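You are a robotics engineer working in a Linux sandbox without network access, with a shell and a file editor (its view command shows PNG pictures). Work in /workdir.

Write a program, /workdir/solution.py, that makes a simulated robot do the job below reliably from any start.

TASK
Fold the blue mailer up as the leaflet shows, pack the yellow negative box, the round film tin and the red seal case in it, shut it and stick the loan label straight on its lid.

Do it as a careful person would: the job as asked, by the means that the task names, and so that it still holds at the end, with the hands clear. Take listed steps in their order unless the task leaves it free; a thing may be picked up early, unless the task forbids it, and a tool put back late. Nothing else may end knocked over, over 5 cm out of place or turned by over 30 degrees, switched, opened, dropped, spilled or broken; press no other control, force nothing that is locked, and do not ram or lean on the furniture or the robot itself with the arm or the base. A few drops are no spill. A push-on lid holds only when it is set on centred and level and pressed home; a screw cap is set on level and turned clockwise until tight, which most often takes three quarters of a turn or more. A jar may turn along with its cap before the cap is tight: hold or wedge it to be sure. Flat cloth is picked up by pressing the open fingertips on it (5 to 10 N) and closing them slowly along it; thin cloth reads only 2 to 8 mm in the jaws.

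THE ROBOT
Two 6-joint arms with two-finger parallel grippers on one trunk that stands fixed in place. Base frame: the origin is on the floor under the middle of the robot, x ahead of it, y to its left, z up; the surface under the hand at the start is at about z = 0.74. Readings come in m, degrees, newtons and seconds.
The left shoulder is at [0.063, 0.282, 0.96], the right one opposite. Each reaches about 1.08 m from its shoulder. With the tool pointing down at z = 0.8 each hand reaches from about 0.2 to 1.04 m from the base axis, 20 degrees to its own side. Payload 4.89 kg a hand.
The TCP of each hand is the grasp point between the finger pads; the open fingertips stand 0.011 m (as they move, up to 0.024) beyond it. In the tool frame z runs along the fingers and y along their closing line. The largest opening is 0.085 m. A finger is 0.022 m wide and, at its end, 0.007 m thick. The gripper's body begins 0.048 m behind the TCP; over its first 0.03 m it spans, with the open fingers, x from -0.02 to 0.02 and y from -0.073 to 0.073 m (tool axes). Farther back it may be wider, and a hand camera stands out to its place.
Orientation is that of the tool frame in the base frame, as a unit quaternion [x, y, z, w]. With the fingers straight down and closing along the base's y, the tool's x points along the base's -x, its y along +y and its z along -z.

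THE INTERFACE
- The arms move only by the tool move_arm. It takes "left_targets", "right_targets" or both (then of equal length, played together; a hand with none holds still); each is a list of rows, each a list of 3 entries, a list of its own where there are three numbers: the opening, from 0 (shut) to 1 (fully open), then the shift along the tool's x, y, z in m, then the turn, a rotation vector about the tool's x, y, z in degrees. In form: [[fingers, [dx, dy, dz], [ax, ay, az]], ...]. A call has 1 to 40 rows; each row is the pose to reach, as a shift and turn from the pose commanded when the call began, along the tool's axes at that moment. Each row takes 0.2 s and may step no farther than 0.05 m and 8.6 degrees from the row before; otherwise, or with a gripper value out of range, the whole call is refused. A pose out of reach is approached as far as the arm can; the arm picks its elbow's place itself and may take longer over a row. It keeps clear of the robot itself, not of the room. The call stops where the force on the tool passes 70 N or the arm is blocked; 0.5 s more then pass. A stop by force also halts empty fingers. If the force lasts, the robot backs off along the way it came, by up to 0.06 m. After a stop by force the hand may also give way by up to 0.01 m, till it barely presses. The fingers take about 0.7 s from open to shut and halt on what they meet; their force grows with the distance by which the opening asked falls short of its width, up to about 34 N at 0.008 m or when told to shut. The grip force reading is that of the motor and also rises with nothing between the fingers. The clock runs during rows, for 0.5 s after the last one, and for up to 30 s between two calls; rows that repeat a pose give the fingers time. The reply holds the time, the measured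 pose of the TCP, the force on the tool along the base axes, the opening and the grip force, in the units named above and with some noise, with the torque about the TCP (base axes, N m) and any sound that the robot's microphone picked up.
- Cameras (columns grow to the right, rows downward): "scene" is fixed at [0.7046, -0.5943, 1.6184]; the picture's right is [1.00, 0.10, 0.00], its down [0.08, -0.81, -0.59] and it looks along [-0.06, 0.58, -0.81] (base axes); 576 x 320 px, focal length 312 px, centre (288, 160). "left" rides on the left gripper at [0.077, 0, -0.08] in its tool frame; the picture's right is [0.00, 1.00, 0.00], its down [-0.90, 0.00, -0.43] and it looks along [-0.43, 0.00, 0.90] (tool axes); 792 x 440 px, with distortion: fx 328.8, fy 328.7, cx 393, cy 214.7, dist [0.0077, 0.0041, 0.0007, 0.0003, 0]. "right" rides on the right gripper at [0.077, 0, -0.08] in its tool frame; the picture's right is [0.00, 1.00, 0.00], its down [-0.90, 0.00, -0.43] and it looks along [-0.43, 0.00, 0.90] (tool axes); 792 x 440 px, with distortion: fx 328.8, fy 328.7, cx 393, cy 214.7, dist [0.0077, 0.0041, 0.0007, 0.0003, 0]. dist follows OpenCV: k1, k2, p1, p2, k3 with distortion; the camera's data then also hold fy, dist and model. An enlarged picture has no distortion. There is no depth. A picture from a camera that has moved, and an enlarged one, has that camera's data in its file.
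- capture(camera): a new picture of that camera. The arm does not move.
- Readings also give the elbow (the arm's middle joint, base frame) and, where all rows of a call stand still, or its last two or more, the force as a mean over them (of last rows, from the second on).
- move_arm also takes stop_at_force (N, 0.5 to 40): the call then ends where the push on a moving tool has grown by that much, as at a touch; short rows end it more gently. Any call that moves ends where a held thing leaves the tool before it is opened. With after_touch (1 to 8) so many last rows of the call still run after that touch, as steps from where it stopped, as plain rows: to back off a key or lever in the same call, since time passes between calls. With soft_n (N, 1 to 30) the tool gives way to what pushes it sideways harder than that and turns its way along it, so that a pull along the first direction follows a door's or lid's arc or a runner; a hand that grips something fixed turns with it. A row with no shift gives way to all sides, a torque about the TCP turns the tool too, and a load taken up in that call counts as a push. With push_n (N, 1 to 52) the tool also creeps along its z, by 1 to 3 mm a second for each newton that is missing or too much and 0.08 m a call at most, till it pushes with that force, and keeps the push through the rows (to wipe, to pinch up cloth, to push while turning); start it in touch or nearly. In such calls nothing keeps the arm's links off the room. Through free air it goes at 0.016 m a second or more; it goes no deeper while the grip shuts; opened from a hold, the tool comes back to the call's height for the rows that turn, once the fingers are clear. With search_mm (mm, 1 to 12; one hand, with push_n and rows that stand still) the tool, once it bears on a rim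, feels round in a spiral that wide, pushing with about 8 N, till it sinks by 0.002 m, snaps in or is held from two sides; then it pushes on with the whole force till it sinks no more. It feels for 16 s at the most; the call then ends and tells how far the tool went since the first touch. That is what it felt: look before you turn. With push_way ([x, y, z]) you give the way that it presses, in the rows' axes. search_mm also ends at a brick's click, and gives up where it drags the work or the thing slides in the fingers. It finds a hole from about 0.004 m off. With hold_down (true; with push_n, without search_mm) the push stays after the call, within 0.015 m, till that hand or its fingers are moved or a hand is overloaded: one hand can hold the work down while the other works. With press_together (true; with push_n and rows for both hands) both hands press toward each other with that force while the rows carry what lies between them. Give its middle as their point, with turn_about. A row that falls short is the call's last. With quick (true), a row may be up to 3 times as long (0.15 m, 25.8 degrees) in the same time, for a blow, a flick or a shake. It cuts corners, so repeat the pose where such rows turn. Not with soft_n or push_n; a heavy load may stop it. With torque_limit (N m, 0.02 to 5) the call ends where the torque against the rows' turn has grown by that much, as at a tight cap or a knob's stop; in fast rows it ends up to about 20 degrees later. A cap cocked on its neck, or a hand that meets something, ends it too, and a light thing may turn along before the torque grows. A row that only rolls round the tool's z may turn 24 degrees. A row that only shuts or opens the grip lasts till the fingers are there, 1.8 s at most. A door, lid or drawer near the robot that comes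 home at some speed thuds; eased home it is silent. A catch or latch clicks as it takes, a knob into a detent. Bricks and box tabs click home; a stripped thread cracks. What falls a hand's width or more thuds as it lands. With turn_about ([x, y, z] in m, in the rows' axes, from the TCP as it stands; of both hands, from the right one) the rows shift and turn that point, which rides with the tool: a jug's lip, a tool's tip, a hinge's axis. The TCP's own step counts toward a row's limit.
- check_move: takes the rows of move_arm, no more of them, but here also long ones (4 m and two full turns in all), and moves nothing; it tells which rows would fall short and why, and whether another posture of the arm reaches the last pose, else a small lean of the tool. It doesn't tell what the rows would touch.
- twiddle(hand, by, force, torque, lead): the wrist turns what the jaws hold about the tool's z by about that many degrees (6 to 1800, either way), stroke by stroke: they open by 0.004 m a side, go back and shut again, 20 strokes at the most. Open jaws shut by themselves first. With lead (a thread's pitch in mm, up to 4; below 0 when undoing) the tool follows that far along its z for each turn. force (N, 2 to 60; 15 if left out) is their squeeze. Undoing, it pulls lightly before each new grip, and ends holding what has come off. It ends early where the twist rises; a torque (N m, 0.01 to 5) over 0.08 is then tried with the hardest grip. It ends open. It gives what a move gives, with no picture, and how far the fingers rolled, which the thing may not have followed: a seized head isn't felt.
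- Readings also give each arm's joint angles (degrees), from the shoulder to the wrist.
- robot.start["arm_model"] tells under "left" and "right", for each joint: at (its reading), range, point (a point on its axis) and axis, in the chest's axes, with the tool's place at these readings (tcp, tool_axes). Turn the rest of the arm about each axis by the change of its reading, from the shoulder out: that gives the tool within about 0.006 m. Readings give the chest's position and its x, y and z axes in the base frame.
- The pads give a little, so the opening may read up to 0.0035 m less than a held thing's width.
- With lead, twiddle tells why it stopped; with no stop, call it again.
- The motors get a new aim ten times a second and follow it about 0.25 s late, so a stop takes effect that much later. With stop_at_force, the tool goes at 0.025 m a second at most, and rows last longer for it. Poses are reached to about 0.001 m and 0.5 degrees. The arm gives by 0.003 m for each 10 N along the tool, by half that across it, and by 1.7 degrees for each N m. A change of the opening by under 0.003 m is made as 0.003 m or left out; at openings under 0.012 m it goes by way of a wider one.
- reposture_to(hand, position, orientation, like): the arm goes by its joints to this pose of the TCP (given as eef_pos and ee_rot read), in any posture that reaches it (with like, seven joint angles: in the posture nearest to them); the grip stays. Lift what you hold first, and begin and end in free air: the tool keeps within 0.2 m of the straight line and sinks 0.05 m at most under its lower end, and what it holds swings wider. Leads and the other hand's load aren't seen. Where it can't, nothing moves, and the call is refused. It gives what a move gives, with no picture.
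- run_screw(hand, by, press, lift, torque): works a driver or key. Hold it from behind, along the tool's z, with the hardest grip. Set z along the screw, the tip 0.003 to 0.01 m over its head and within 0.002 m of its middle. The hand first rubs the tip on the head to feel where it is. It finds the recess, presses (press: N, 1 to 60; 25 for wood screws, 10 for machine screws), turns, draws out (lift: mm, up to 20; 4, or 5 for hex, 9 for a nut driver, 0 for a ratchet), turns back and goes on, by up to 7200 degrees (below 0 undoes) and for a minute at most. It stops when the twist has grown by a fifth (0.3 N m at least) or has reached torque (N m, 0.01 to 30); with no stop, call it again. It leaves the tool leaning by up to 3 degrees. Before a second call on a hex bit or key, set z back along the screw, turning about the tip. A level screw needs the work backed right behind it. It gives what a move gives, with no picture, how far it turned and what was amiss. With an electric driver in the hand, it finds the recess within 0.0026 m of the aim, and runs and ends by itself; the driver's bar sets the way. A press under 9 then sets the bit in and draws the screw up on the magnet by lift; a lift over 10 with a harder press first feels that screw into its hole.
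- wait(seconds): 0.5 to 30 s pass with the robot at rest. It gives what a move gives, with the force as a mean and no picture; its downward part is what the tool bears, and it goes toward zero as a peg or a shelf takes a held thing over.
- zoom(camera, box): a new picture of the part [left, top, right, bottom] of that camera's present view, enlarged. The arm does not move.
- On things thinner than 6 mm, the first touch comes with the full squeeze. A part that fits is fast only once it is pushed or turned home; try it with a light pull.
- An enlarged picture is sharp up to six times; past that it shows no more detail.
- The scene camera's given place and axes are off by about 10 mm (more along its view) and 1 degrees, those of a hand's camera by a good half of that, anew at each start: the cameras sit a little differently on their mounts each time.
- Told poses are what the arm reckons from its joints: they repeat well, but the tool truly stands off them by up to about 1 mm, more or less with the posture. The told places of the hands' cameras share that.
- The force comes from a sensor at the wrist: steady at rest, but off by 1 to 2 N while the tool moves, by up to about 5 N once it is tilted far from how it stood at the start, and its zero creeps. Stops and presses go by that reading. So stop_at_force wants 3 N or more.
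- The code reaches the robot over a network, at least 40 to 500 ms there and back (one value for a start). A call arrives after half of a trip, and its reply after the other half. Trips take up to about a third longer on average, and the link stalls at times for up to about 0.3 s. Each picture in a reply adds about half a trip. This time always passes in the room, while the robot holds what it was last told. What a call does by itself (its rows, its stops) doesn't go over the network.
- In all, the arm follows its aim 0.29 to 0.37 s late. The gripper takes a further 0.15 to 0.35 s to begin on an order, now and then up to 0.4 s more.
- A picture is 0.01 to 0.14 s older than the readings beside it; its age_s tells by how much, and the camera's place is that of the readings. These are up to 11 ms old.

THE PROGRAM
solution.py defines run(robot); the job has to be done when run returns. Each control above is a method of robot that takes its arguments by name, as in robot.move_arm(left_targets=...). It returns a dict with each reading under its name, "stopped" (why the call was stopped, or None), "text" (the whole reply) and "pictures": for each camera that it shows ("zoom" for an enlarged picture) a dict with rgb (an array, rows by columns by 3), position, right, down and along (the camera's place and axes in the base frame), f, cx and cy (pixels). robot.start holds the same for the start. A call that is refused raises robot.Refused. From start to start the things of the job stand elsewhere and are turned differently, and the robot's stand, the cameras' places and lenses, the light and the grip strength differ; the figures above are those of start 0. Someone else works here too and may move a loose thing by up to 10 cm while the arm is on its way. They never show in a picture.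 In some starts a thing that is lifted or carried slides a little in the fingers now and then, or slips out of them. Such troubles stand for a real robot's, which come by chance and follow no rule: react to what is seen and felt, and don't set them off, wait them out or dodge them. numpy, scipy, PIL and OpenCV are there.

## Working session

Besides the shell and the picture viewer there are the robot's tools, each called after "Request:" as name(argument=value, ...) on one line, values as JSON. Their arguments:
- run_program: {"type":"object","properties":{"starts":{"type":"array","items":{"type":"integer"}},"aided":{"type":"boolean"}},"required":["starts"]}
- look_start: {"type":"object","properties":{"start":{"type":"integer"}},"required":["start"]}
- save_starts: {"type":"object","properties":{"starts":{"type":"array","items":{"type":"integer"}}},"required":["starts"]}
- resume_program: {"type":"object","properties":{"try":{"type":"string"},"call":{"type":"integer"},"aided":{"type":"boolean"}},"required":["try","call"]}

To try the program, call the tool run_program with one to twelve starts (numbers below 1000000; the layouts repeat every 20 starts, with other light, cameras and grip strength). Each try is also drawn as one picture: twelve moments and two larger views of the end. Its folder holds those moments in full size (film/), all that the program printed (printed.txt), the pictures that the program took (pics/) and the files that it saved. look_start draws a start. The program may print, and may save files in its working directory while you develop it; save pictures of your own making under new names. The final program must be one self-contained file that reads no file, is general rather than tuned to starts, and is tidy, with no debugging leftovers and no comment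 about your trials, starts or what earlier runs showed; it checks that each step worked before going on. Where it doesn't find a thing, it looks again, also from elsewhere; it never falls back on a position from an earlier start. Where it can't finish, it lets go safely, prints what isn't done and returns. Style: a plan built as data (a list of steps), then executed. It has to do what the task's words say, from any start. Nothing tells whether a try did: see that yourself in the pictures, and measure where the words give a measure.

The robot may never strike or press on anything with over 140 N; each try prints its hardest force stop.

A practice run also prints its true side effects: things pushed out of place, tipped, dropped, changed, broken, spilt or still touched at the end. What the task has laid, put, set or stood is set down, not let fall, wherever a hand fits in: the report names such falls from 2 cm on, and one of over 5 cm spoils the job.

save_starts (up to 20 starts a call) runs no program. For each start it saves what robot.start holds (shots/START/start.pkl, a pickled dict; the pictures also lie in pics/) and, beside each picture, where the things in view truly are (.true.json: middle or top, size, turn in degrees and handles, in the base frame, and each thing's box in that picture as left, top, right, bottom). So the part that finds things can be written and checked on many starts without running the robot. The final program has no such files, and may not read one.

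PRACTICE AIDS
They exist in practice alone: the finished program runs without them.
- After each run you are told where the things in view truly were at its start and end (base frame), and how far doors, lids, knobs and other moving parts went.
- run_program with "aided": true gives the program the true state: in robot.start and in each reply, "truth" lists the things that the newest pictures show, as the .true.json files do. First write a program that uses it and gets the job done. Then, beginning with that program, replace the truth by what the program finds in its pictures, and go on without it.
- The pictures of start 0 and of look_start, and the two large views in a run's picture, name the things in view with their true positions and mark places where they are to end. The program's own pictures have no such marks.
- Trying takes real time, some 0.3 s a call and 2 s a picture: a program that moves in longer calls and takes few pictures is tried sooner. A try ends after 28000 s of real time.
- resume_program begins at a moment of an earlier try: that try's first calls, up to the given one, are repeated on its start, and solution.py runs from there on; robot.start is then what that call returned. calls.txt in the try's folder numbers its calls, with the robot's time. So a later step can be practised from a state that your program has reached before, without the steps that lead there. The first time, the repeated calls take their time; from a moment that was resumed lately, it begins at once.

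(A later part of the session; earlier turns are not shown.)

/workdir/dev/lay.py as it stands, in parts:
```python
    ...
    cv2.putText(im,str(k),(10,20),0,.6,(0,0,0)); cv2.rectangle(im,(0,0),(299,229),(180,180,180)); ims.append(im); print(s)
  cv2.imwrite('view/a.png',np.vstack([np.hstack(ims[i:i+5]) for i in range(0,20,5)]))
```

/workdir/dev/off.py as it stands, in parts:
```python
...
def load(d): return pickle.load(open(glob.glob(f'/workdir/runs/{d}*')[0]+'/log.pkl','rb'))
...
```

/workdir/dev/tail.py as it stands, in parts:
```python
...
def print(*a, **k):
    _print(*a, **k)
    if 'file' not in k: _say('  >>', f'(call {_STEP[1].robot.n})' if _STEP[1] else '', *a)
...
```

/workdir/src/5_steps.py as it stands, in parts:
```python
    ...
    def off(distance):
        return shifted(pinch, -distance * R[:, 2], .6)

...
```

```bash
cd /workdir && ls runs | tail -8 && for d in runs/057*; do echo == $d; grep -v '^  track' $d/log.txt | cut -c1-150; done
```

```text
056_start330
056_start331
056_start334
056_start338
057_start346
057_start349
057_start350
057_start353
== runs/057_start346
[0] call 0 t=0 find the mailer, the tray and the label
[1] call 17 t=19 fold the back wall up
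[2] call 56 t=130 fold the front wall up
[3] call 78 t=193 fold the right ears in
[4] call 95 t=247 fold the left ears in
[5] call 112 t=303 stand the front and back walls upright
[6] call 131 t=358 roll the left wall in
    call 163  ['heard: click, click'] {'left': [0, 4, 38]} [9.6]
[7] call 169 t=441 roll the right wall in
    call 190  ['heard: click, click'] {'right': [-1, -2, 43]} [9.6]
[8] call 196 t=508 pack the yellow negative box
[9] call 217 t=550 slide the yellow negative box to its end
[10] call 225 t=568 pack the round film tin
[11] call 246 t=608 slide the round film tin to its end
[12] call 254 t=626 pack the red seal case
[13] call 275 t=666 fold the right wing in
[14] call 289 t=701 fold the left wing in
[15] call 303 t=736 fold the flap in
[16] call 317 t=774 shut the lid
[17] call 331 t=808 lay the label on the lid
[18] call 364 t=872 press the label on
  >> (call 377) All done.
end call 377 t=945 cpu=24
== runs/057_start349
[0] call 0 t=0 find the mailer, the tray and the label
[1] call 17 t=25 fold the back wall up
[2] call 56 t=148 fold the front wall up
[3] call 78 t=219 fold the right ears in
[4] call 95 t=279 fold the left ears in
[5] call 112 t=339 stand the front and back walls upright
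[6] call 131 t=402 roll the left wall in
    call 152  ['heard: click, click'] {'left': [-4, 5, 38]} [9.6]
[7] call 158 t=477 roll the right wall in
    call 190  ['heard: click, click'] {'right': [-2, -4, 39]} [9.6]
[8] call 196 t=574 pack the yellow negative box
[9] call 217 t=619 slide the yellow negative box to its end
[10] call 225 t=640 pack the round film tin
[11] call 246 t=684 slide the round film tin to its end
[12] call 254 t=705 pack the red seal case
[13] call 275 t=750 fold the right wing in
[14] call 289 t=790 fold the left wing in
[15] call 303 t=830 fold the flap in
[16] call 317 t=872 shut the lid
[17] call 331 t=909 lay the label on the lid
[18] call 365 t=982 press the label on
  >> (call 378) All done.
end call 378 t=1058 cpu=25
== runs/057_start350
[0] call 0 t=0 find the mailer, the tray and the label
[1] call 17 t=21 fold the back wall up
[2] call 45 t=114 fold the front wall up
[3] call 67 t=181 fold the right ears in
[4] call 95 t=256 fold the left ears in
[5] call 112 t=314 stand the front and back walls upright
[6] call 131 t=371 roll the left wall in
    call 163  ['heard: click, click'] {'left': [-4, 2, 39]} [9.6]
[7] call 169 t=460 roll the right wall in
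    call 190  ['heard: click, click'] {'right': [-1, -2, 39]} [9.6]
[8] call 196 t=528 pack the yellow negative box
[9] call 217 t=569 slide the yellow negative box to its end
[10] call 225 t=588 pack the round film tin
[11] call 246 t=628 slide the round film tin to its end
[12] call 254 t=646 pack the red seal case
[13] call 275 t=686 fold the right wing in
[14] call 289 t=723 fold the left wing in
[15] call 303 t=762 fold the flap in
[16] call 317 t=801 shut the lid
[17] call 331 t=836 lay the label on the lid
[18] call 366 t=905 press the label on
  >> (call 379) All done.
end call 379 t=979 cpu=24
== runs/057_start353
[0] call 0 t=0 find the mailer, the tray and the label
[1] call 17 t=26 fold the back wall up
  >> (call 38) Hitch in "fold the back wall up": the edge has slipped off the finger
    call 39 right hand out of reach, approached as far as the arm can: row 9 (row 9: joint 3 at its end (1 is at the shoulder); short by 0.015 m and 0
    call 41 right hand out of reach, approached as far as the arm can: row 2 (row 2: joint 3 at its end (1 is at the shoulder); short by 0.013 m and 0
[2] call 72 t=196 fold the front wall up
[3] call 94 t=269 fold the right ears in
[4] call 122 t=352 fold the left ears in
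[5] call 139 t=413 stand the front and back walls upright
[6] call 158 t=478 roll the left wall in
    call 179  ['heard: click, click'] {'left': [-2, 4, 40]} [9.6]
[7] call 185 t=554 roll the right wall in
    call 208  ['heard: click, click'] {'right': [-2, -1, 39]} [9.6]
[8] call 214 t=638 pack the yellow negative box
[9] call 235 t=686 slide the yellow negative box to its end
[10] call 243 t=708 pack the round film tin
  >> (call 253) Hitch in "pack the round film tin": the round film tin is not gripped right
[11] call 278 t=784 slide the round film tin to its end
[12] call 286 t=805 pack the red seal case
  >> (call 306) Hitch in "pack the red seal case": the red seal case does not reach the floor
[13] call 331 t=912 fold the right wing in
[14] call 345 t=952 fold the left wing in
[15] call 359 t=994 fold the flap in
[16] call 373 t=1037 shut the lid
[17] call 387 t=1075 lay the label on the lid
[18] call 420 t=1149 press the label on
  >> (call 433) All done.
end call 433 t=1226 cpu=26
```

View /workdir/runs/057_start353/film.png

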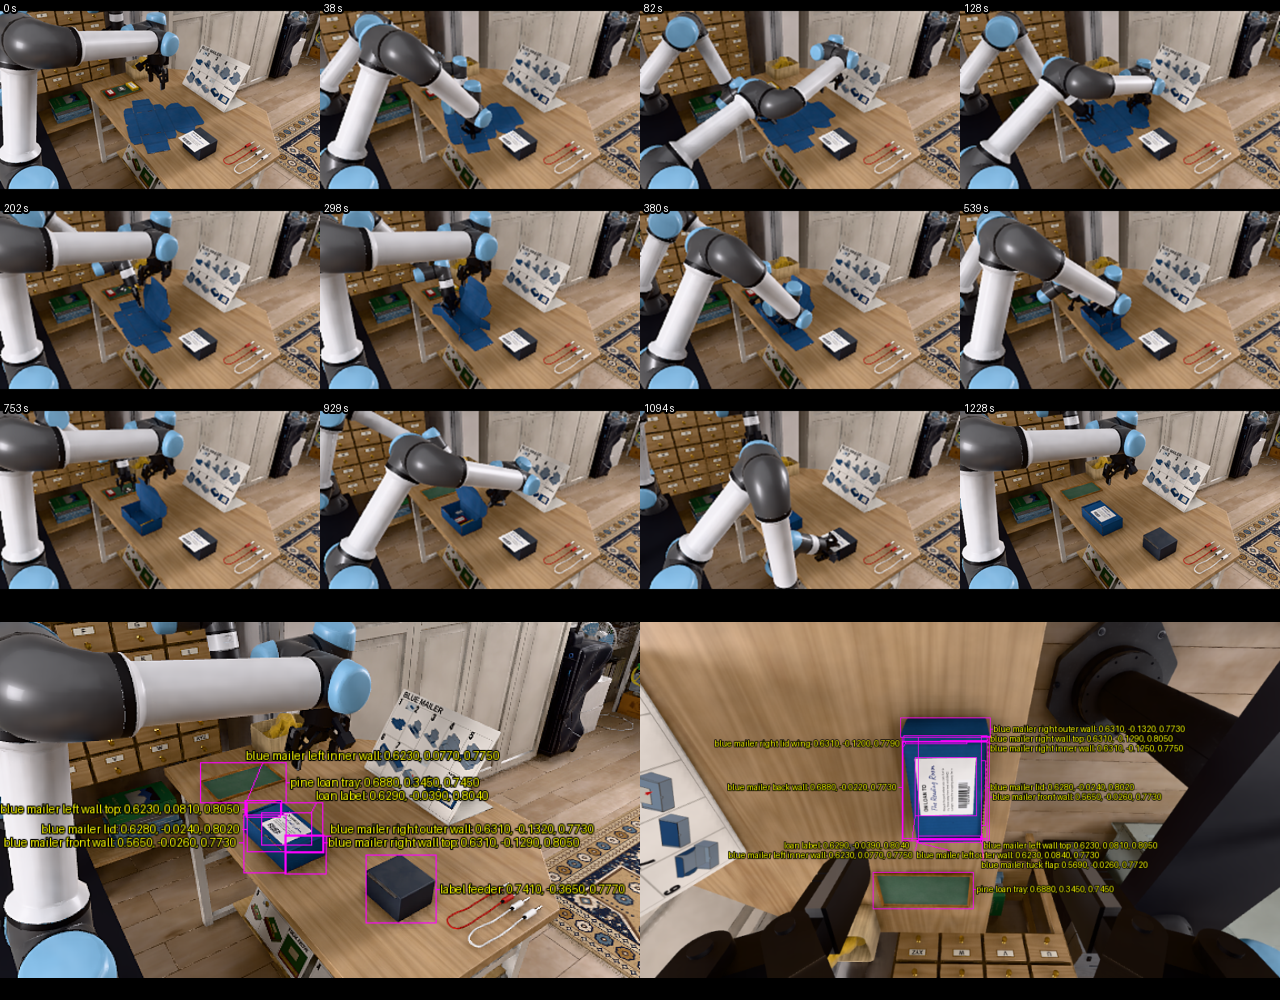

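```bash
cd /workdir && cat dev/show.py dev/off.py | head -70; ls -la runs/057_start353 runs/057_start353/pics | head -30; python3 - <<'E'
import pickle,numpy as np
np.set_printoptions(precision=1,suppress=True,linewidth=200)
L=pickle.load(open('/workdir/runs/057_start353/log.pkl','rb'))
for e in L:
    if e['kind']=='play' and (243<=e['n'][0]<=256 or 296<=e['n'][0]<=325):
        t=e['text']
        w=[l for l in t.splitlines() if 'left_width' in l or 'left_grasp' in l or 'left_wrist' in l]
        print(e['n'],list(e['paths']),e['measured']['left'][0],round(e['measured']['left'][2]*85,1),(e['why'] or '')[:50],' | '.join(w))
    if e['kind']=='view' and (243<=e['n']<=256 or 286<=e['n']<=331): print('view',e['n'],e['hand'])
E
```

```text
"""show.py RUN_START from to : plays in the mailer frame"""
exec(open('/workdir/dev/off.py').read())
L=load(sys.argv[1]); a,b=int(sys.argv[2]),int(sys.argv[3])
LAST={}
short=lambda n:n.replace('blue mailer ', '').replace('right ', 'R').replace('left ', 'L').replace('wall top', 'top').replace(' wall', '').replace('lid wing', 'wing').replace('tuck ', '')
for e in L:
    if e['kind']=='play' and a<=e['n'][1]<=b:
        F=Frame(*e['mailer'][0]); t=e['text']
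        g=lambda k:re.search(k+r'[^\[\d-]*(\[[^\]]*\]|[-\d.]+)',t)
        out=f"{e['n'][1]} t={g('clock').group(1)} "
        for h in e['paths']:
            A=F.local(Pose(*e['paths'][h][-1])); M=F.local(Pose(*e['measured'][h]))
            tip=lambda P:P.p+P.R[:,2]*tip_length(P.g)
            f=np.array(json.loads(g(h+'_wrist_force').group(1)))@F.R
            out+=f"| {h[0]} aim {tip(A)} g{A.g*85:.0f} off {M.p-A.p} F {f} w {1000*float(g(h+'_width').group(1)):.1f} "
        if e.get('truth'):
            TT={t['name']:t for t in e['truth']}; now={short(n):round(t['now']) for n,t in TT.items() if 'now' in t and n.startswith('blue')}
            for n,t in TT.items():
                if n in('blue mailer','loan label','yellow negative box','round film tin','red seal case'): now[n.split()[-1]]=tuple(np.r_[F.local(1000*vec(*t['centre'])),wrap(t['yaw']-F.yaw+90*(n[0]=='b'),180)].round().astype(int).tolist())
            ch={k:v for k,v in now.items() if k not in LAST or abs(np.array(v)-LAST[k]).max()>1}; LAST.update(ch); out+=' '.join(f'{k}={v}' for k,v in ch.items()).replace(', ',',')
        print(out, (e['why'] or '')[:25], [l for l in e['text'].splitlines() if 'heard' in l] or '')
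import sys, glob, json, pickle, time
exec(''.join(open(f).read() for f in sorted(glob.glob('/workdir/src/[1-6]_*.py'))))
np.set_printoptions(precision=1,suppress=True,linewidth=200)
def load(d): return pickle.load(open(glob.glob(f'/workdir/runs/{d}*')[0]+'/log.pkl','rb'))
M6={'left': vec(4.3, 0.6, 0.8, 0.1, 0.6, 0.1), 'right': vec( -6.5,  -0.2, -18.1,   0.6,   0.3,   0.3)}
def pv(run,name,opening=1,holding=False,mounts=M6):
    f=glob.glob(f'/workdir/runs/{run}*/pics/{name}*.png')[0]; p=json.load(open(f[:-4]+'.json')); p['rgb']=cv2.imread(f)[...,::-1]
    hand='left' if 'left' in f else 'right'
    return View(hand,p,opening,mounts[hand],holding)
def lv(e):
    p=dict(e['pic']); p['rgb']=cv2.imdecode(e['jpg'],1); v=View(e['hand'],p,e['opening'],e['mount'],*e['a'],**e['k']); v.n=e['n']; v.truth=e['truth']; return v
def overlay(view,solids,marks=()):
    im=np.ascontiguousarray(np.uint8(view.rgb)[...,::-1])
    for prism,R,t in solids:
        px=np.int32(view.project(prism.corners[:prism.sides]@R.T+t)*8); cv2.polylines(im,[px],True,(0,255,255),1,cv2.LINE_AA,3)
    return im
def fr(f): return f and (f.origin.round(1).tolist(),round(float(f.yaw),1))
runs/057_start353:
total 47748
drwxr-xr-x  4 agent agent     4096 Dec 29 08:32 .
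drwxr-xr-x 93 agent agent     4096 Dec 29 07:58 ..
-rw-r--r--  1 agent agent     8902 Jan  1  1970 calls.txt
drwxr-xr-x  2 agent agent     4096 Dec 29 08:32 film
-rw-r--r--  1 agent agent  1769018 Jan  1  1970 film.png
-rw-r--r--  1 agent agent 46990961 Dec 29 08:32 log.pkl
-rw-r--r--  1 agent agent     3530 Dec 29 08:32 log.txt
drwxr-xr-x  2 agent agent    12288 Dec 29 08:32 pics
-rw-r--r--  1 agent agent      234 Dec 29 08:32 printed.txt
-rw-r--r--  1 agent agent    85744 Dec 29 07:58 solution.py

runs/057_start353/pics:
total 46540
drwxr-xr-x 2 agent agent  12288 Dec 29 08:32 .
drwxr-xr-x 4 agent agent   4096 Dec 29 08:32 ..
-rw-r--r-- 1 agent agent    268 Jan  1  1970 000_left.json
-rw-r--r-- 1 agent agent 422119 Jan  1  1970 000_left.png
-rw-r--r-- 1 agent agent    273 Jan  1  1970 000_right.json
-rw-r--r-- 1 agent agent 562228 Jan  1  1970 000_right.png
-rw-r--r-- 1 agent agent    197 Jan  1  1970 000_scene.json
-rw-r--r-- 1 agent agent 305417 Jan  1  1970 000_scene.png
-rw-r--r-- 1 agent agent    270 Jan  1  1970 002_left.json
-rw-r--r-- 1 agent agent 427421 Jan  1  1970 002_left.png
-rw-r--r-- 1 agent agent    274 Jan  1  1970 003_right.json
-rw-r--r-- 1 agent agent 545447 Jan  1  1970 003_right.png
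-rw-r--r-- 1 agent agent    276 Jan  1  1970 006_left.json
-rw-r--r-- 1 agent agent 436815 Jan  1  1970 006_left.png
-rw-r--r-- 1 agent agent    274 Jan  1  1970 007_right.json
view 243 right
(244, 244) ['left'] [ 681.5  351.9 1088.3] 85.0  left_wrist_force: [-0.2, -1.2, -1.0] | left_width: 0.0851 | left_grasp_force: 0.0
view 245 left
(246, 246) ['left'] [691.6 342.4 989.5] 85.0  left_wrist_force: [-0.2, -0.9, -0.5] | left_width: 0.0851 | left_grasp_force: 0.1
view 247 left
(248, 248) ['left'] [689.4 351.8 856.9] 72.0  left_wrist_force: [-1.6, 0.8, 1.6] | left_width: 0.072 | left_grasp_force: 0.1
view 249 left
(250, 250) ['left'] [689.4 352.5 797.1] 72.0  left_wrist_force: [-1.7, 0.6, 1.5] | left_width: 0.072 | left_grasp_force: 0.0
(251, 251) ['left'] [689.7 352.4 763.1] 72.0 stopped in row 14 (left hand): the force on the to left_wrist_force: [-1.1, 0.5, 2.1] | left_width: 0.072 | left_grasp_force: 0.3
(252, 252) ['left'] [689.5 352.3 769.5] 72.0  left_wrist_force: [-1.3, 0.6, 1.0] | left_width: 0.072 | left_grasp_force: 0.0
(253, 253) ['left'] [689.5 352.4 769.4] 52.4  left_wrist_force: [-1.4, 0.4, 1.1] | left_width: 0.052 | left_grasp_force: 0.0
(254, 254) ['left'] [ 689.4  361.6 1014.6] 52.4  left_wrist_force: [-1.6, 0.9, 1.0] | left_width: 0.052 | left_grasp_force: 0.1
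(255, 255) ['left', 'right'] [ 599.8  155.1 1086.1] 85.0  left_wrist_force: [-0.9, 0.7, 0.7] | left_width: 0.0851 | left_grasp_force: 0.1
view 256 left
view 286 right
view 288 left
view 290 left
view 292 left
(296, 296) ['left'] [607.3 352.4 771.3] 42.4  left_wrist_force: [-1.2, 0.3, 0.9] | left_width: 0.0461 | left_grasp_force: 17.4
(297, 297) ['left'] [607.4 351.9 859.3] 42.4  left_wrist_force: [-1.3, 0.8, 0.2] | left_width: 0.0461 | left_grasp_force: 17.6
(298, 298) ['left'] [608.  -20.9 855.7] 42.4  left_wrist_force: [0.2, 0.2, 1.5] | left_width: 0.0461 | left_grasp_force: 16.9
view 299 right
(300, 300) ['left'] [608.3 -20.7 841.4] 42.4  left_wrist_force: [-0.3, -1.0, 1.4] | left_width: 0.0461 | left_grasp_force: 17.4
(301, 301) ['left'] [608.4 -20.8 776.6] 42.4 stopped in row 19 (left hand): the force on the to left_wrist_force: [0.1, -0.5, 2.2] | left_width: 0.0461 | left_grasp_force: 17.0
(302, 302) ['left'] [606.2 352.7 858.5] 42.4  left_wrist_force: [-1.1, -0.1, 0.8] | left_width: 0.0461 | left_grasp_force: 17.1
(303, 303) ['left'] [606.4 352.5 844.5] 42.4  left_wrist_force: [-1.3, 0.4, 1.3] | left_width: 0.0461 | left_grasp_force: 16.8
(304, 304) ['left'] [605.9 352.4 778.7] 42.4 stopped in row 19 (left hand): the force on the to left_wrist_force: [-1.6, 0.1, 2.3] | left_width: 0.0461 | left_grasp_force: 16.9
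(305, 305) ['left'] [605.9 352.5 778.7] 53.0  left_wrist_force: [-1.4, 0.6, 1.4] | left_width: 0.0531 | left_grasp_force: 0.2
(306, 306) ['left'] [605.7 352.3 866.8] 53.0  left_wrist_force: [-1.2, -0.1, 1.0] | left_width: 0.0531 | left_grasp_force: 0.1
(307, 307) ['left'] [ 606.5  360.7 1015.1] 53.0  left_wrist_force: [-1.6, 0.2, 1.3] | left_width: 0.0531 | left_grasp_force: 0.0
(308, 308) ['left', 'right'] [ 601.3  155.6 1084.9] 85.0  left_wrist_force: [-1.3, 0.2, 0.6] | left_width: 0.0851 | left_grasp_force: 0.1
view 309 left
view 310 right
(311, 311) ['left'] [ 681.2  352.2 1088. ] 85.0  left_wrist_force: [0.3, -1.4, -1.3] | left_width: 0.0851 | left_grasp_force: 0.0
view 312 left
(313, 313) ['left'] [608.3 341.5 988.6] 85.0  left_wrist_force: [0.2, -1.3, -0.7] | left_width: 0.0851 | left_grasp_force: 0.1
view 314 left
(315, 315) ['left'] [605.8 352.5 859.8] 62.0  left_wrist_force: [-1.5, 0.5, 2.1] | left_width: 0.0621 | left_grasp_force: 0.0
view 316 left
(317, 317) ['left'] [606.8 352.6 799.1] 62.0  left_wrist_force: [-1.6, 0.1, 1.5] | left_width: 0.0621 | left_grasp_force: 0.1
(318, 318) ['left'] [607.  352.4 765.8] 62.0 stopped in row 14 (left hand): the force on the to left_wrist_force: [-1.6, 0.8, 2.5] | left_width: 0.0621 | left_grasp_force: 0.8
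(319, 319) ['left'] [605.4 351.9 770.9] 62.0  left_wrist_force: [-1.5, 0.7, 0.6] | left_width: 0.0621 | left_grasp_force: 0.1
(320, 320) ['left'] [605.5 351.9 771. ] 42.4  left_wrist_force: [-1.4, 0.7, 1.1] | left_width: 0.0461 | left_grasp_force: 17.2
(321, 321) ['left'] [605.5 352.3 859.3] 42.4  left_wrist_force: [-1.3, 0.1, 0.6] | left_width: 0.0461 | left_grasp_force: 16.9
(322, 322) ['left'] [609.1 -21.2 857.5] 42.4  left_wrist_force: [-0.4, -0.2, 1.2] | left_width: 0.0461 | left_grasp_force: 17.4
view 323 right
(324, 324) ['left'] [609.3 -21.3 842.6] 42.4  left_wrist_force: [-0.2, -0.4, 1.5] | left_width: 0.0461 | left_grasp_force: 17.6
(325, 325) ['left'] [609.7 -20.8 769. ] 42.4 stopped in row 21 (left hand): the force on the to left_wrist_force: [0.0, -0.6, 1.9] | left_width: 0.0461 | left_grasp_force: 17.7
view 330 left
view 331 right
```

```bash
cd /workdir && python3 - <<'E'
exec(open('/workdir/dev/off.py').read())
L=load('057_start353')
V={e['n']:e for e in L if e['kind']=='view'}
ns=[247,249,256,[n for n in V if 258<n<270][-1],285,299,309,323,330]
print(ns)
ims=[]
for n in ns:
    im=cv2.imdecode(V[n]['jpg'],1)[...,::-1].copy(); cv2.putText(im,str(n),(10,40),0,1.2,(0,0,255),3); ims.append(cv2.resize(im,(594,330)))
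cv2.imwrite('view/a.png',np.vstack([np.hstack(ims[i:i+3]) for i in (0,3,6)]))
for e in L:
    if e['kind']=='play' and e['n'][0] in (301,304,325,251,318): print(e['text'][:700]); print()
E
python3 dev/show.py 057_start353 17 72 | cut -c1-210
```

```text
[247, 249, 256, 263, 285, 299, 309, 323, 330]
clock: 725.3
left_eef_pos: [0.6897, 0.3524, 0.7631]
left_ee_rot: [0.696, 0.697, -0.121, 0.122]
left_wrist_force: [-1.1, 0.5, 2.1]
left_moment: [0.02, -0.17, 0.04]
left_width: 0.072
left_grasp_force: 0.3
left_joint angles: [-13.6, 37.7, 0.0, 101.6, 134.5, 70.8, -104.3]
left_elbow: [0.3139, 0.4739, 1.2959]
right_eef_pos: [0.608, -0.1987, 1.0852]
right_ee_rot: [0.71, -0.696, -0.075, -0.076]
right_wrist_force: [-0.2, -0.4, -1.4]
right_moment: [0.1, -0.06, 0.0]
right_width: 0.0851
right_grasp_force: 0.1
right_joint angles: [3.7, 9.6, 0.0, 89.1, 99.4, 77.8, -87.4]
right_elbow: [0.1299, -0.4079, 1.379]
left joints allow a turn about the tool's z of: [70.0, -280.0]
chest position: [0.0, 0.0001, 0.95

clock: 840.9
left_eef_pos: [0.6084, -0.0208, 0.7766]
left_ee_rot: [-0.01, 0.984, 0.003, 0.176]
left_wrist_force: [0.1, -0.5, 2.2]
left_moment: [0.08, 0.04, -0.01]
left_width: 0.0461
left_grasp_force: 17.0
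left_joint angles: [31.6, 41.8, 0.0, 98.9, 157.9, 100.9, 31.1]
left_elbow: [0.2978, 0.266, 1.2771]
right_eef_pos: [0.6087, -0.2015, 1.0852]
right_ee_rot: [0.713, -0.693, -0.079, -0.075]
right_wrist_force: [0.0, -0.1, -1.2]
right_moment: [0.04, -0.04, 0.0]
right_width: 0.0851
right_grasp_force: 0.1
right_joint angles: [3.3, 9.8, 0.0, 88.7, 98.6, 77.5, -88.3]
right_elbow: [0.1308, -0.4091, 1.3789]
left joints allow a turn about the tool's z of: [200.0, -140.0]
chest position: [0.0, 0.0001, 0.

clock: 854.4
left_eef_pos: [0.6059, 0.3524, 0.7787]
left_ee_rot: [0.691, 0.701, -0.124, 0.125]
left_wrist_force: [-1.6, 0.1, 2.3]
left_moment: [0.02, -0.23, 0.03]
left_width: 0.0461
left_grasp_force: 16.9
left_joint angles: [-15.9, 28.3, 0.0, 116.2, 138.9, 70.5, -106.0]
left_elbow: [0.2559, 0.4691, 1.3341]
right_eef_pos: [0.6087, -0.2015, 1.0852]
right_ee_rot: [0.713, -0.693, -0.079, -0.075]
right_wrist_force: [0.1, -0.7, -1.5]
right_moment: [0.13, 0.01, -0.01]
right_width: 0.0851
right_grasp_force: 0.0
right_joint angles: [3.3, 9.8, 0.0, 88.7, 98.6, 77.5, -88.3]
right_elbow: [0.1308, -0.4091, 1.3789]
left joints allow a turn about the tool's z of: [60.0, -280.0]
chest position: [0.0, 0.0001

clock: 881.9
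left_eef_pos: [0.607, 0.3524, 0.7658]
left_ee_rot: [0.693, 0.699, -0.124, 0.125]
left_wrist_force: [-1.6, 0.8, 2.5]
left_moment: [0.06, -0.25, 0.04]
left_width: 0.0621
left_grasp_force: 0.8
left_joint angles: [-15.9, 29.9, 0.0, 116.2, 140.6, 70.5, -106.3]
left_elbow: [0.266, 0.4709, 1.3279]
right_eef_pos: [0.6089, -0.2, 1.0858]
right_ee_rot: [0.713, -0.693, -0.079, -0.075]
right_wrist_force: [0.4, 0.0, -1.5]
right_moment: [0.06, 0.04, 0.0]
right_width: 0.0851
right_grasp_force: 0.1
right_joint angles: [3.5, 9.8, 0.0, 88.6, 98.6, 77.5, -88.2]
right_elbow: [0.1321, -0.4091, 1.379]
left joints allow a turn about the tool's z of: [60.0, -280.0]
chest position: [0.0, 0.0001, 0.9598]


clock: 901.0
left_eef_pos: [0.6097, -0.0208, 0.769]
left_ee_rot: [-0.013, 0.985, 0.002, 0.171]
left_wrist_force: [0.0, -0.6, 1.9]
left_moment: [0.11, 0.05, -0.01]
left_width: 0.0461
left_grasp_force: 17.7
left_joint angles: [31.4, 42.6, 0.0, 98.4, 157.8, 100.6, 31.4]
left_elbow: [0.302, 0.264, 1.273]
right_eef_pos: [0.6089, -0.2001, 1.0858]
right_ee_rot: [0.713, -0.693, -0.079, -0.075]
right_wrist_force: [0.3, 0.3, -1.1]
right_moment: [0.0, 0.02, 0.0]
right_width: 0.0851
right_grasp_force: 0.1
right_joint angles: [3.5, 9.8, 0.0, 88.6, 98.6, 77.5, -88.2]
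right_elbow: [0.1321, -0.4091, 1.379]
left joints allow a turn about the tool's z of: [200.0, -140.0]
chest position: [0.0, 0.0001, 0.9598]


18 t=29.9 | l aim [-33. 160.  93.] g0 off [ 0.5 -0.9  0. ] F [0.1 0.  0.4] w 0.0 | r aim [ -33. -160.   93.] g0 off [-0.3  0.1 -0.6] F [-0.7 -0.   0.1] w 0.0   
20 t=33.0 | l aim [ -8. 145.   9.] g0 off [-0.7  0.3  0.1] F [-0.3  0.1  0.2] w 0.0 | r aim [  -8. -145.    9.] g0 off [ 0.5 -0.5  0.3] F [0.2 0.4 1.5] w 0.0   
21 t=34.9 | l aim [ -8.6 145.3  -4.9] g0 off [-0.2  0.2  8.2] F [0.2 0.2 1.5] w 0.0  stopped in row 5 (left ha 
22 t=36.9 | r aim [  -7.5 -145.6   -4.7] g0 off [0.2 0.5 8. ] F [-0.1  0.2  0.7] w 0.0  stopped in row 5 (right h 
23 t=38.5 | l aim [ -8.  145.   -0.7] g0 off [-0.5  0.4  3.9] F [-3.6  0.9  9.2] w 0.0 | r aim [  -8.  -145.    -0.7] g0 off [ 0.7 -0.   3.8] F [ 0.8 -1.4  8.4] w 0.0   
24 t=43.0 | l aim [-104.1  131.7   -0.7] g0 off [1.8 0.8 3.7] F [3.4 1.7 7.3] w 0.0 | r aim [   0.1 -138.9   -0.7] g0 off [-0.5 -0.5  3.9] F [-1.6 -2.1 10.9] w 0.0   
25 t=45.5 | l aim [-132.8  136.7   93.3] g0 off [-0.2 -0.3  0.4] F [ 0.4  0.1 -0.4] w 0.0 | r aim [ -17.8 -161.9   93.3] g0 off [-0.3 -0.2 -0.2] F [0.1 1.  0.4] w 0.0   
26 t=48.3 | l aim [-33.7 173.8 335.2] g85 off [ 0.3  0.9 -0.5] F [-0.8  0.1  0.3] w 85.1 | r aim [  -6.1 -177.   335.2] g85 off [0.5 0.5 0.3] F [ 0.1  0.6 -0.3] w 85.1   
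29 t=53.1 | l aim [-65.   25.   99.6] g0 off [ 0.9 -0.5 -0.6] F [-0.8  1.1  3.5] w 0.0   
31 t=56.1 | l aim [-40.    0.   15.6] g0 off [-0.4  0.1 -0.2] F [-0.7  1.1  3.6] w 0.0   
32 t=58.3 | l aim [-40.5   0.   -2.6] g0 off [ 0.1 -0.2 12.1] F [-0.5  0.9  4.8] w 0.0  stopped in row 6 (left ha 
33 t=61.0 | l aim [-40.3  -0.1   9.5] g0 off [-0.5  0.1 -2. ] F [-4.3  2.1 30.2] w 0.0   
34 t=66.3 | r aim [265.6 -40.    9. ] g85 off [-1.4 -0.3  0.1] F [0.1 0.4 0.4] w 85.1   
35 t=68.3 | r aim [264.2 -40.3  -3. ] g85 off [0.5 0.3 6.4] F [0.4 0.1 2.4] w 85.1  stopped in row 5 (right h 
36 t=69.6 | r aim [265.6 -40.    6. ] g85 off [0.  0.5 0.1] F [-0.2  0.3 -0.3] w 85.1   
37 t=76.0 | r aim [237.8 -40.   32.8] g85 off [-0.1  0.1 -0.2] F [-0.6  0.6  0.7] w 85.1   
38 t=77.8 | r aim [265.6 -40.   39.5] g85 off [ 0.  -0.4  0.2] F [0.1 0.5 1.2] w 85.1   
39 t=81.7 | r aim [267.3 -40.4 264.4] g85 off [  -1.    -1.  -115.3] F [-0.5 -0.2  0.7] w 85.1  right hand out of reach,  
40 t=86.5 | l aim [-52.6  10.  256.9] g0 off [ 6.4 -1.6  1.7] F [-0.6  1.1  3.3] w 0.0   
41 t=88.3 | r aim [268.4 -41.3 264.4] g85 off [  -2.2   -1.1 -103.7] F [-0.5  0.7  0. ] w 85.1  right hand out of reach,  
42 t=91.7 | l aim [-20.  175.9 335.2] g85 off [ 7.6 -1.6  2. ] F [-0.6 -0.1  0.7] w 84.8 | r aim [ -20.  -175.9  335.2] g85 off [-0.9  1.  -1. ] F [-0.1 -0.   0.3] w 85.1   
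45 t=97.0 | l aim [-65.   25.   99.6] g0 off [ 0.3  0.2 -0.7] F [-0.5  0.9  3.9] w 0.0   
47 t=100.0 | l aim [-40.    0.   15.6] g0 off [0.3 0.2 0.1] F [-0.9  1.   3.5] w 0.0   
48 t=102.1 | l aim [-39.7   0.1  -2.2] g0 off [ 0.2 -0.3 11.9] F [-0.3  0.7  4.9] w 0.0  stopped in row 6 (left ha 
49 t=104.7 | l aim [-39.5  -0.2   9.7] g0 off [-0.5  0.2 -2.2] F [-2.9  1.2 28.6] w 0.0   
50 t=110.0 | r aim [265.6 -40.    9. ] g85 off [-0.6  0.1 -0.6] F [-0.2 -0.1  0.5] w 85.1   
51 t=112.2 | r aim [265.  -39.8  -3.7] g85 off [0.5 0.4 7.5] F [-0.3  0.2  1.9] w 85.1  stopped in row 6 (right h 
52 t=113.4 | r aim [265.6 -40.    6. ] g85 off [-0.4 -0.1 -0.1] F [-0.   0.5  0.5] w 85.1   
53 t=119.7 | r aim [237.1 -40.   32.4] g85 off [ 4.6 -2.9  4. ] F [14.  -4.9  4.8] w 85.6   
54 t=121.6 | r aim [265.6 -40.   39.7] g85 off [-0.9 -0.2 -0.3] F [-0.1  0.3  0.6] w 85.1   
55 t=123.4 | r aim [265.6 -40.    6. ] g85 off [0.1 0.4 0.6] F [0.  0.  0.3] w 85.1   
56 t=128.4 | r aim [203.1 -40.   32.5] g85 off [ 1.8 -1.3  0.4] F [3.9 0.2 1.5] w 85.1   
57 t=131.2 | r aim [237.  -40.   27.5] g17 off [ 0.3 -0.2  0.2] F [2.1 1.1 1.7] w 17.3   
58 t=133.5 | r aim [244.  -40.   27.5] g0 off [-1.5 -0.  -0.4] F [-4.4  1.5  1.8] w 3.2   
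59 t=142.2 | r aim [-28.7 -40.  189.4] g0 off [ 1.3  0.9 -0.5] F [ 3.7 10.  -2. ] w 3.2   
60 t=145.8 | r aim [166.2 -40.  177. ] g0 off [ 0.2 -1.5 -1.4] F [-1.4 -1.  -1.1] w 3.2   
61 t=148.4 | r aim [166.2 -40.  177. ] g59 off [ 0.8 -0.8  0. ] F [0.6 0.4 0.4] w 60.0   
62 t=151.3 | r aim [215. -40. 230.] g0 off [ 0.7 -1.4 -0.6] F [-0.1  0.2  0.2] w 0.0   
63 t=154.6 | r aim [235. -50. 150.] g0 off [-0.4  0.8  0.4] F [0.8 0.7 0.5] w 0.0   
65 t=170.3 | r aim [ 11.5 -55.   16.2] g0 off [5.8 1.1 7.5] F [13.8 -0.1 14.8] w 0.0   
67 t=186.4 | r aim [ 130. -100.   80.] g0 off [0.3 0.3 0.2] F [-0.4  0.7  0.1] w 0.0   
68 t=189.2 | r aim [  20. -240.  200.] g0 off [-1.2  0.6 -0.2] F [0.9 0.3 0.1] w 0.0   
69 t=192.1 | l aim [-65.   25.   99.6] g0 off [ 2.3 -1.   2.2] F [-0.4  0.8  3.3] w 0.0   
70 t=196.0 | l aim [-20.  175.9 335.2] g85 off [ 0.1  0.  -0. ] F [-0.4 -0.3  0.5] w 85.1 | r aim [ -20.  -175.9  335.2] g85 off [ 1.3  0.1 -0.7] F [-0.6  0.3  0. ] w 85.1   
```

View /workdir/view/a.png

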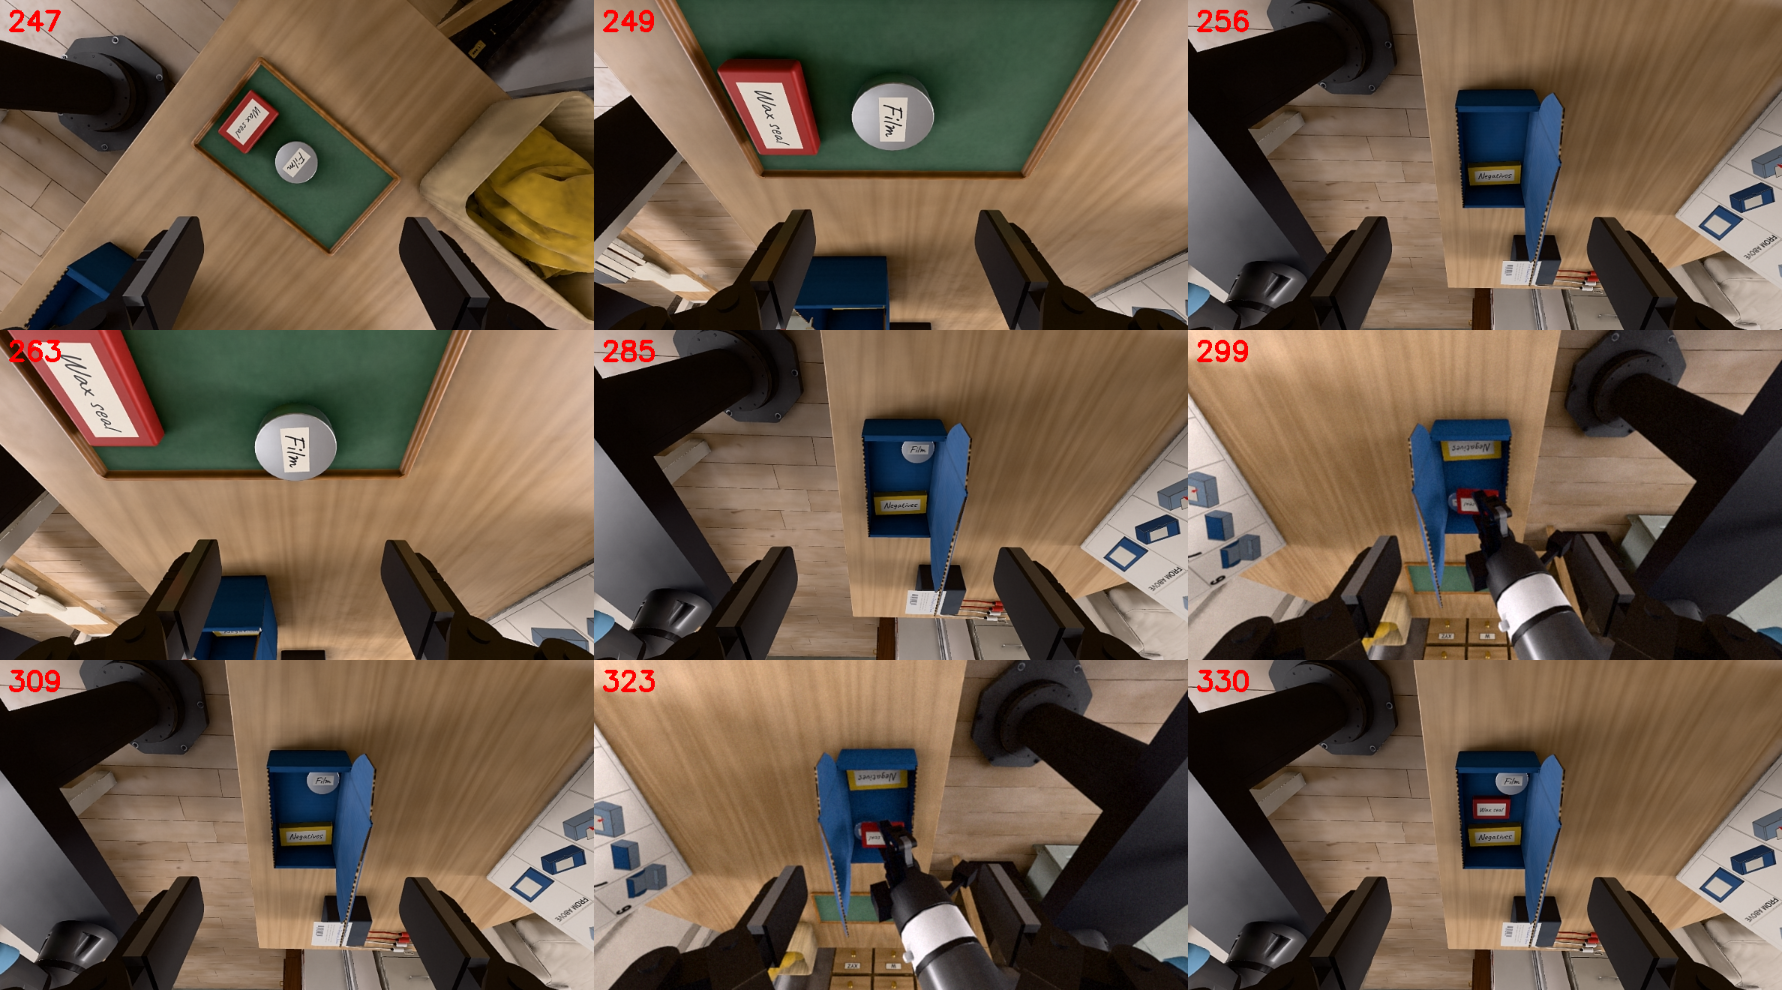

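```bash
cd /workdir && cat dev/ed.py; cp -r src src_057; awk 'length>120 {print FILENAME":"FNR": "$0}' src/*.py; python3 -m pyflakes --version 2>&1 | head -1
```

```text
def sub(f, a, b, n=1):
    s=open(f).read(); assert s.count(a)>=1, (f,a); assert n!=1 or s.count(a)==1,(f,a,s.count(a)); open(f,'w').write(s.replace(a,b))
def between(f, a, b, new):
    s=open(f).read(); i=s.index(a); j=s.index(b,i); open(f,'w').write(s[:i]+new+s[j:])
G,R,S,J,T,P=[f'/workdir/src/{n}.py' for n in ('1_geometry','2_rig','3_sight','4_job','5_steps','6_plan')]
src/1_geometry.py:178:                 ('wing', 'lid', [(127, 97.3), (129, 109), (139, 123.5), (157, 139), (178, 151), (218, 151), (237, 97.3)])):
src/1_geometry.py:179:             panels[side + name] = Panel(parent, (0, sign * outline[0][1]), (0, sign), [(x, sign * y) for x, y in outline])
src/2_rig.py:13:         return Pose(1000 * vec(*self.reply[hand + '_eef_pos']), Rotation.from_quat(self.reply[hand + '_ee_rot']).as_matrix(),
src/2_rig.py:31:             count = max(math.ceil(max(np.linalg.norm(b.p - a.p) / step, np.degrees(np.linalg.norm(spins[hand])) / 7.5, .1)
src/2_rig.py:40:         return [[float(g), (axes.T @ (p - origin) / 1000).tolist(), Rotation.from_matrix(axes.T @ R).as_rotvec(True).tolist()]
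src/2_rig.py:61:                 self.aim[hand] = self.measured(hand, poses[count - 1].g) if why or 'push_n' in options else poses[count - 1]
src/2_rig.py:85:         self.reply = self.robot.reposture_to(hand=hand, position=(pose.p / 1000).tolist(), like=self.robot.start[hand + '_joint angles'],
src/2_rig.py:110:     """Work at the mailer. Its poses are written for the right hand, with the left one helping; side 'L' mirrors them."""
src/3_sight.py:12:         u, v = cv2.initUndistortRectifyMap(lens, vec(*picture.get('dist', [0] * 5)), None, lens, (columns, rows), cv2.CV_32F)
src/3_sight.py:91:     offset = steps[4:-4][best] + .5 * ((before - after) / np.minimum(2 * (before - 2 * peak + after), -1e-6)).clip(-1, 1)
src/3_sight.py:134:     `evidence(view)` runs from -1 to 1. `shapes` are convex outlines, each with the evidence it asks for, one over the other.
src/3_sight.py:275:         mailer, fit = best((mailer, fit), settle(mailer, (2,), {'back', 'lid', 'flap', *expected}), settle(starts[0], (4, 2), ()))
src/4_job.py:74:         found = (self.tray, (0, 0), (76, 126), 24), (self.feeder, (24, 0), (70, 60), 76), (self.thing, (0, 0), (60, 45), 24)
src/4_job.py:81:                 self.rig.play({hand: self.rig.aim[hand]._replace(g=min(1., self.rig.width(hand) / FULL_OPENING + .2))}, settle=4)
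src/4_job.py:129:     points = np.vstack([np.vstack([PRISMS[name].corners, PRISMS[name].marks]) @ R.T + t for name, (R, t) in places.items()])
src/4_job.py:132:     return np.unique(np.vstack([layer[np.unique(np.degrees(np.arctan2(layer[:, 1], layer[:, 0])) // 3, return_index=True)[1]]
src/4_job.py:158:     return np.array([3 - clearance(job, places, points), job.depth[0] - 20 - x[:, :4].min(1), x[:, 4] - job.depth[1] + 20,
src/4_job.py:159:                      reach - REACH + 8 * job.tries, room.xs[0] - places[:, 0], places[:, 0] - room.xs[1], 4 * (abs(places[:, 2]) - 15)])
src/4_job.py:163:     """A place that the mailer can be dragged straight to, which suits the first of `rooms` and if possible the later ones."""
src/4_job.py:195:         return {hand: [Frame(*place, mirror=hand == 'right')(shifted(pose, vec(*offset))) for place in places for offset in offsets]
src/5_steps.py:20:     work.go([shifted(level, 15 * UP), shifted(near, 15 * UP), shifted(near, 6 * UP)] if level else shifted(near, 3 * UP), step=25)
src/5_steps.py:62:     work.go([pinching(back) for back in (10, 20, 35, 50, 65, 80, 95, 105, 115) if back > start], step=12, settle=1, carrying=True)
src/5_steps.py:78:         (55, 185, 5), (75, 175, 15), (90, 160, 25), (97, 120, 30), (102, 80, 30), (105, 52, 30), (115, 50, 30), (130, 48, 30),
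src/5_steps.py:102:     work.glide([shifted(work.frame.local(work.rig.aim[work.hand]), vec(-10, 0, 30)), shifted(under, 10 * out + 100 * UP),
src/5_steps.py:122:         work.go([front_ear(angle) for angle in (-15, 15, 45, 70, 90, 110, 130, 145, 160, 175)], step=10, settle=1, limit=GENTLE)
src/5_steps.py:128:             (0, 282, 44), (25, 282, 44), (50, 255, 35, 190), (70, 225, 26, 205), (90, 215, 24, 200), (110, 208, 25, 195),
src/5_steps.py:130:         work.glide([tip_at(point, under_wing) for point in ((40, -200, 130), (120, -166, 110), (120, -163, 75))], step=25)
src/5_steps.py:139:     """The side walls only fit between front and back walls that stand, and don't lean in; the ears' folding tips them out.
src/5_steps.py:141:     They are pushed in till their ears meet the floor, which straightens the lid too, and are then eased back from inside.
src/5_steps.py:162:         work.glide([tip_at((40, -245, 220), DOWN), tip_at((230, -220, 220), DOWN), tip_at((235, -55, 200), DOWN), back(50, 185, 5)])
src/5_steps.py:163:         work.go([back(60, 175, 10), back(72, 160, 20), back(82, 140, 25), back(88, 120, 25), back(97 + 2 * job.tries, 110, 25)],
src/5_steps.py:196:     work.glide([shifted(under, 3 * out + 90 * UP), shifted(under, 3 * out + 90 * UP), shifted(under, 3 * out + 6 * UP)], step=20)
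src/5_steps.py:199:             + [rolling(*stage) for stage in ((45, 55, 0, 4, 8), (60, 55, 0, 9, 16), (75, 55, .35, 14, 26), (90, 55, .7, 15, 35),
src/5_steps.py:200:                                              (90, 80, .7, 15, 35), (90, 100, .7, 15, 35), (90, 120, .7, 15, 35))], step=8, settle=1)
src/5_steps.py:204:     """Rolls the inner wall over the ears, pinches it so that its tabs stand over the floor's slots, and presses them in.
src/5_steps.py:291:         found, before = locate([job.view('left', holding=True)], look, found.origin, 130 if look is item.look else 20), found
src/5_steps.py:311:     """Lowers what the left hand holds till it rests, about `drop` further down; gives how much higher than that it was."""
src/5_steps.py:398:     work.go([wing(*stage) for stage in ((0, 300), (15, 300), (30, 300), (45, 295), (60, 285), (75, 270), (90, 250), (105, 230),
src/5_steps.py:399:                                         (120, 215), (135, 205), (150, 195), (165, 190), (178, 190))], step=10, settle=1, limit=20)
src/5_steps.py:413:         return against(spot('flap', (300, 30, BOARD / 2), {'back': back, 'lid': lid, 'flap': angle})[0] + 1.5 * UP, DOWN)
src/5_steps.py:415:     work.glide([shifted(edge(flap), vec(-40, -100, 40)), shifted(edge(flap), 20 * UP), shifted(edge(flap), 5 * UP)], step=25)
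src/5_steps.py:418:         for more, angle, reach, by in ((0, 92, 45, 5), (7, 102, 35, 10), (17, 110, 30, 15), (32, 114, 28, 20), (42, 116, 28, 24))]
src/5_steps.py:427:     """With one finger on the flap and one on the lid, steers the flap in behind the front wall; then presses the lid home."""
src/5_steps.py:438:         return pad_at(spot('lid', (212, 0, 0), {'back': 89, 'lid': lid})[0], lean(180, by, 270), opening / FULL_OPENING, vec(1, 0, 0))
src/5_steps.py:444:             (0, 95, 31), (5, 108, 30), (18, 110, 30), (30, 110, 30), (45, 110, 30), (58, 112, 29), (66, 112, 28), (72, 112, 26))],
src/5_steps.py:514:         rig.glide({'right': aside, 'left': next((pose for pose in poses if rig.reaches('left', [pose])), poses[-1])}, step=20)
src/5_steps.py:560:         rig.play({'right': [carrier(holding(offset, 55, .14)) for offset in ((-8, 0, 12), (-26, 0, 14), (-50, 0, 20))]}, step=5)
src/6_plan.py:60:     Step('fold the front wall up', fold_front, bent(4, front=84), FRONT_ROOM, {'front': 85, 'Lfront ear': -30, 'Rfront ear': -30}),
src/6_plan.py:61:     *(Step(f'fold the {name} ears in', partial(fold_ears, side), bent(2, **{side + 'front ear': EAR_IN, side + 'back ear': EAR_IN}),
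src/6_plan.py:64:     Step('stand the front and back walls upright', square_walls, squared, WALL_ROOM, {'front': 88, 'back': 88, 'lid': 0}),
src/6_plan.py:70:         Step(f'slide the {item.name} to its end', partial(slide, item), partial(slid, item), None, {}))[:2 if item.end else 1]),
src/6_plan.py:71:     *(Step(f'fold the {name} wing in', partial(fold_wing, side), bent(2, **{side + 'wing': 83}), None, {side + 'wing': 90, 'lid': 0})
python3.13: No module named pyflakes
```

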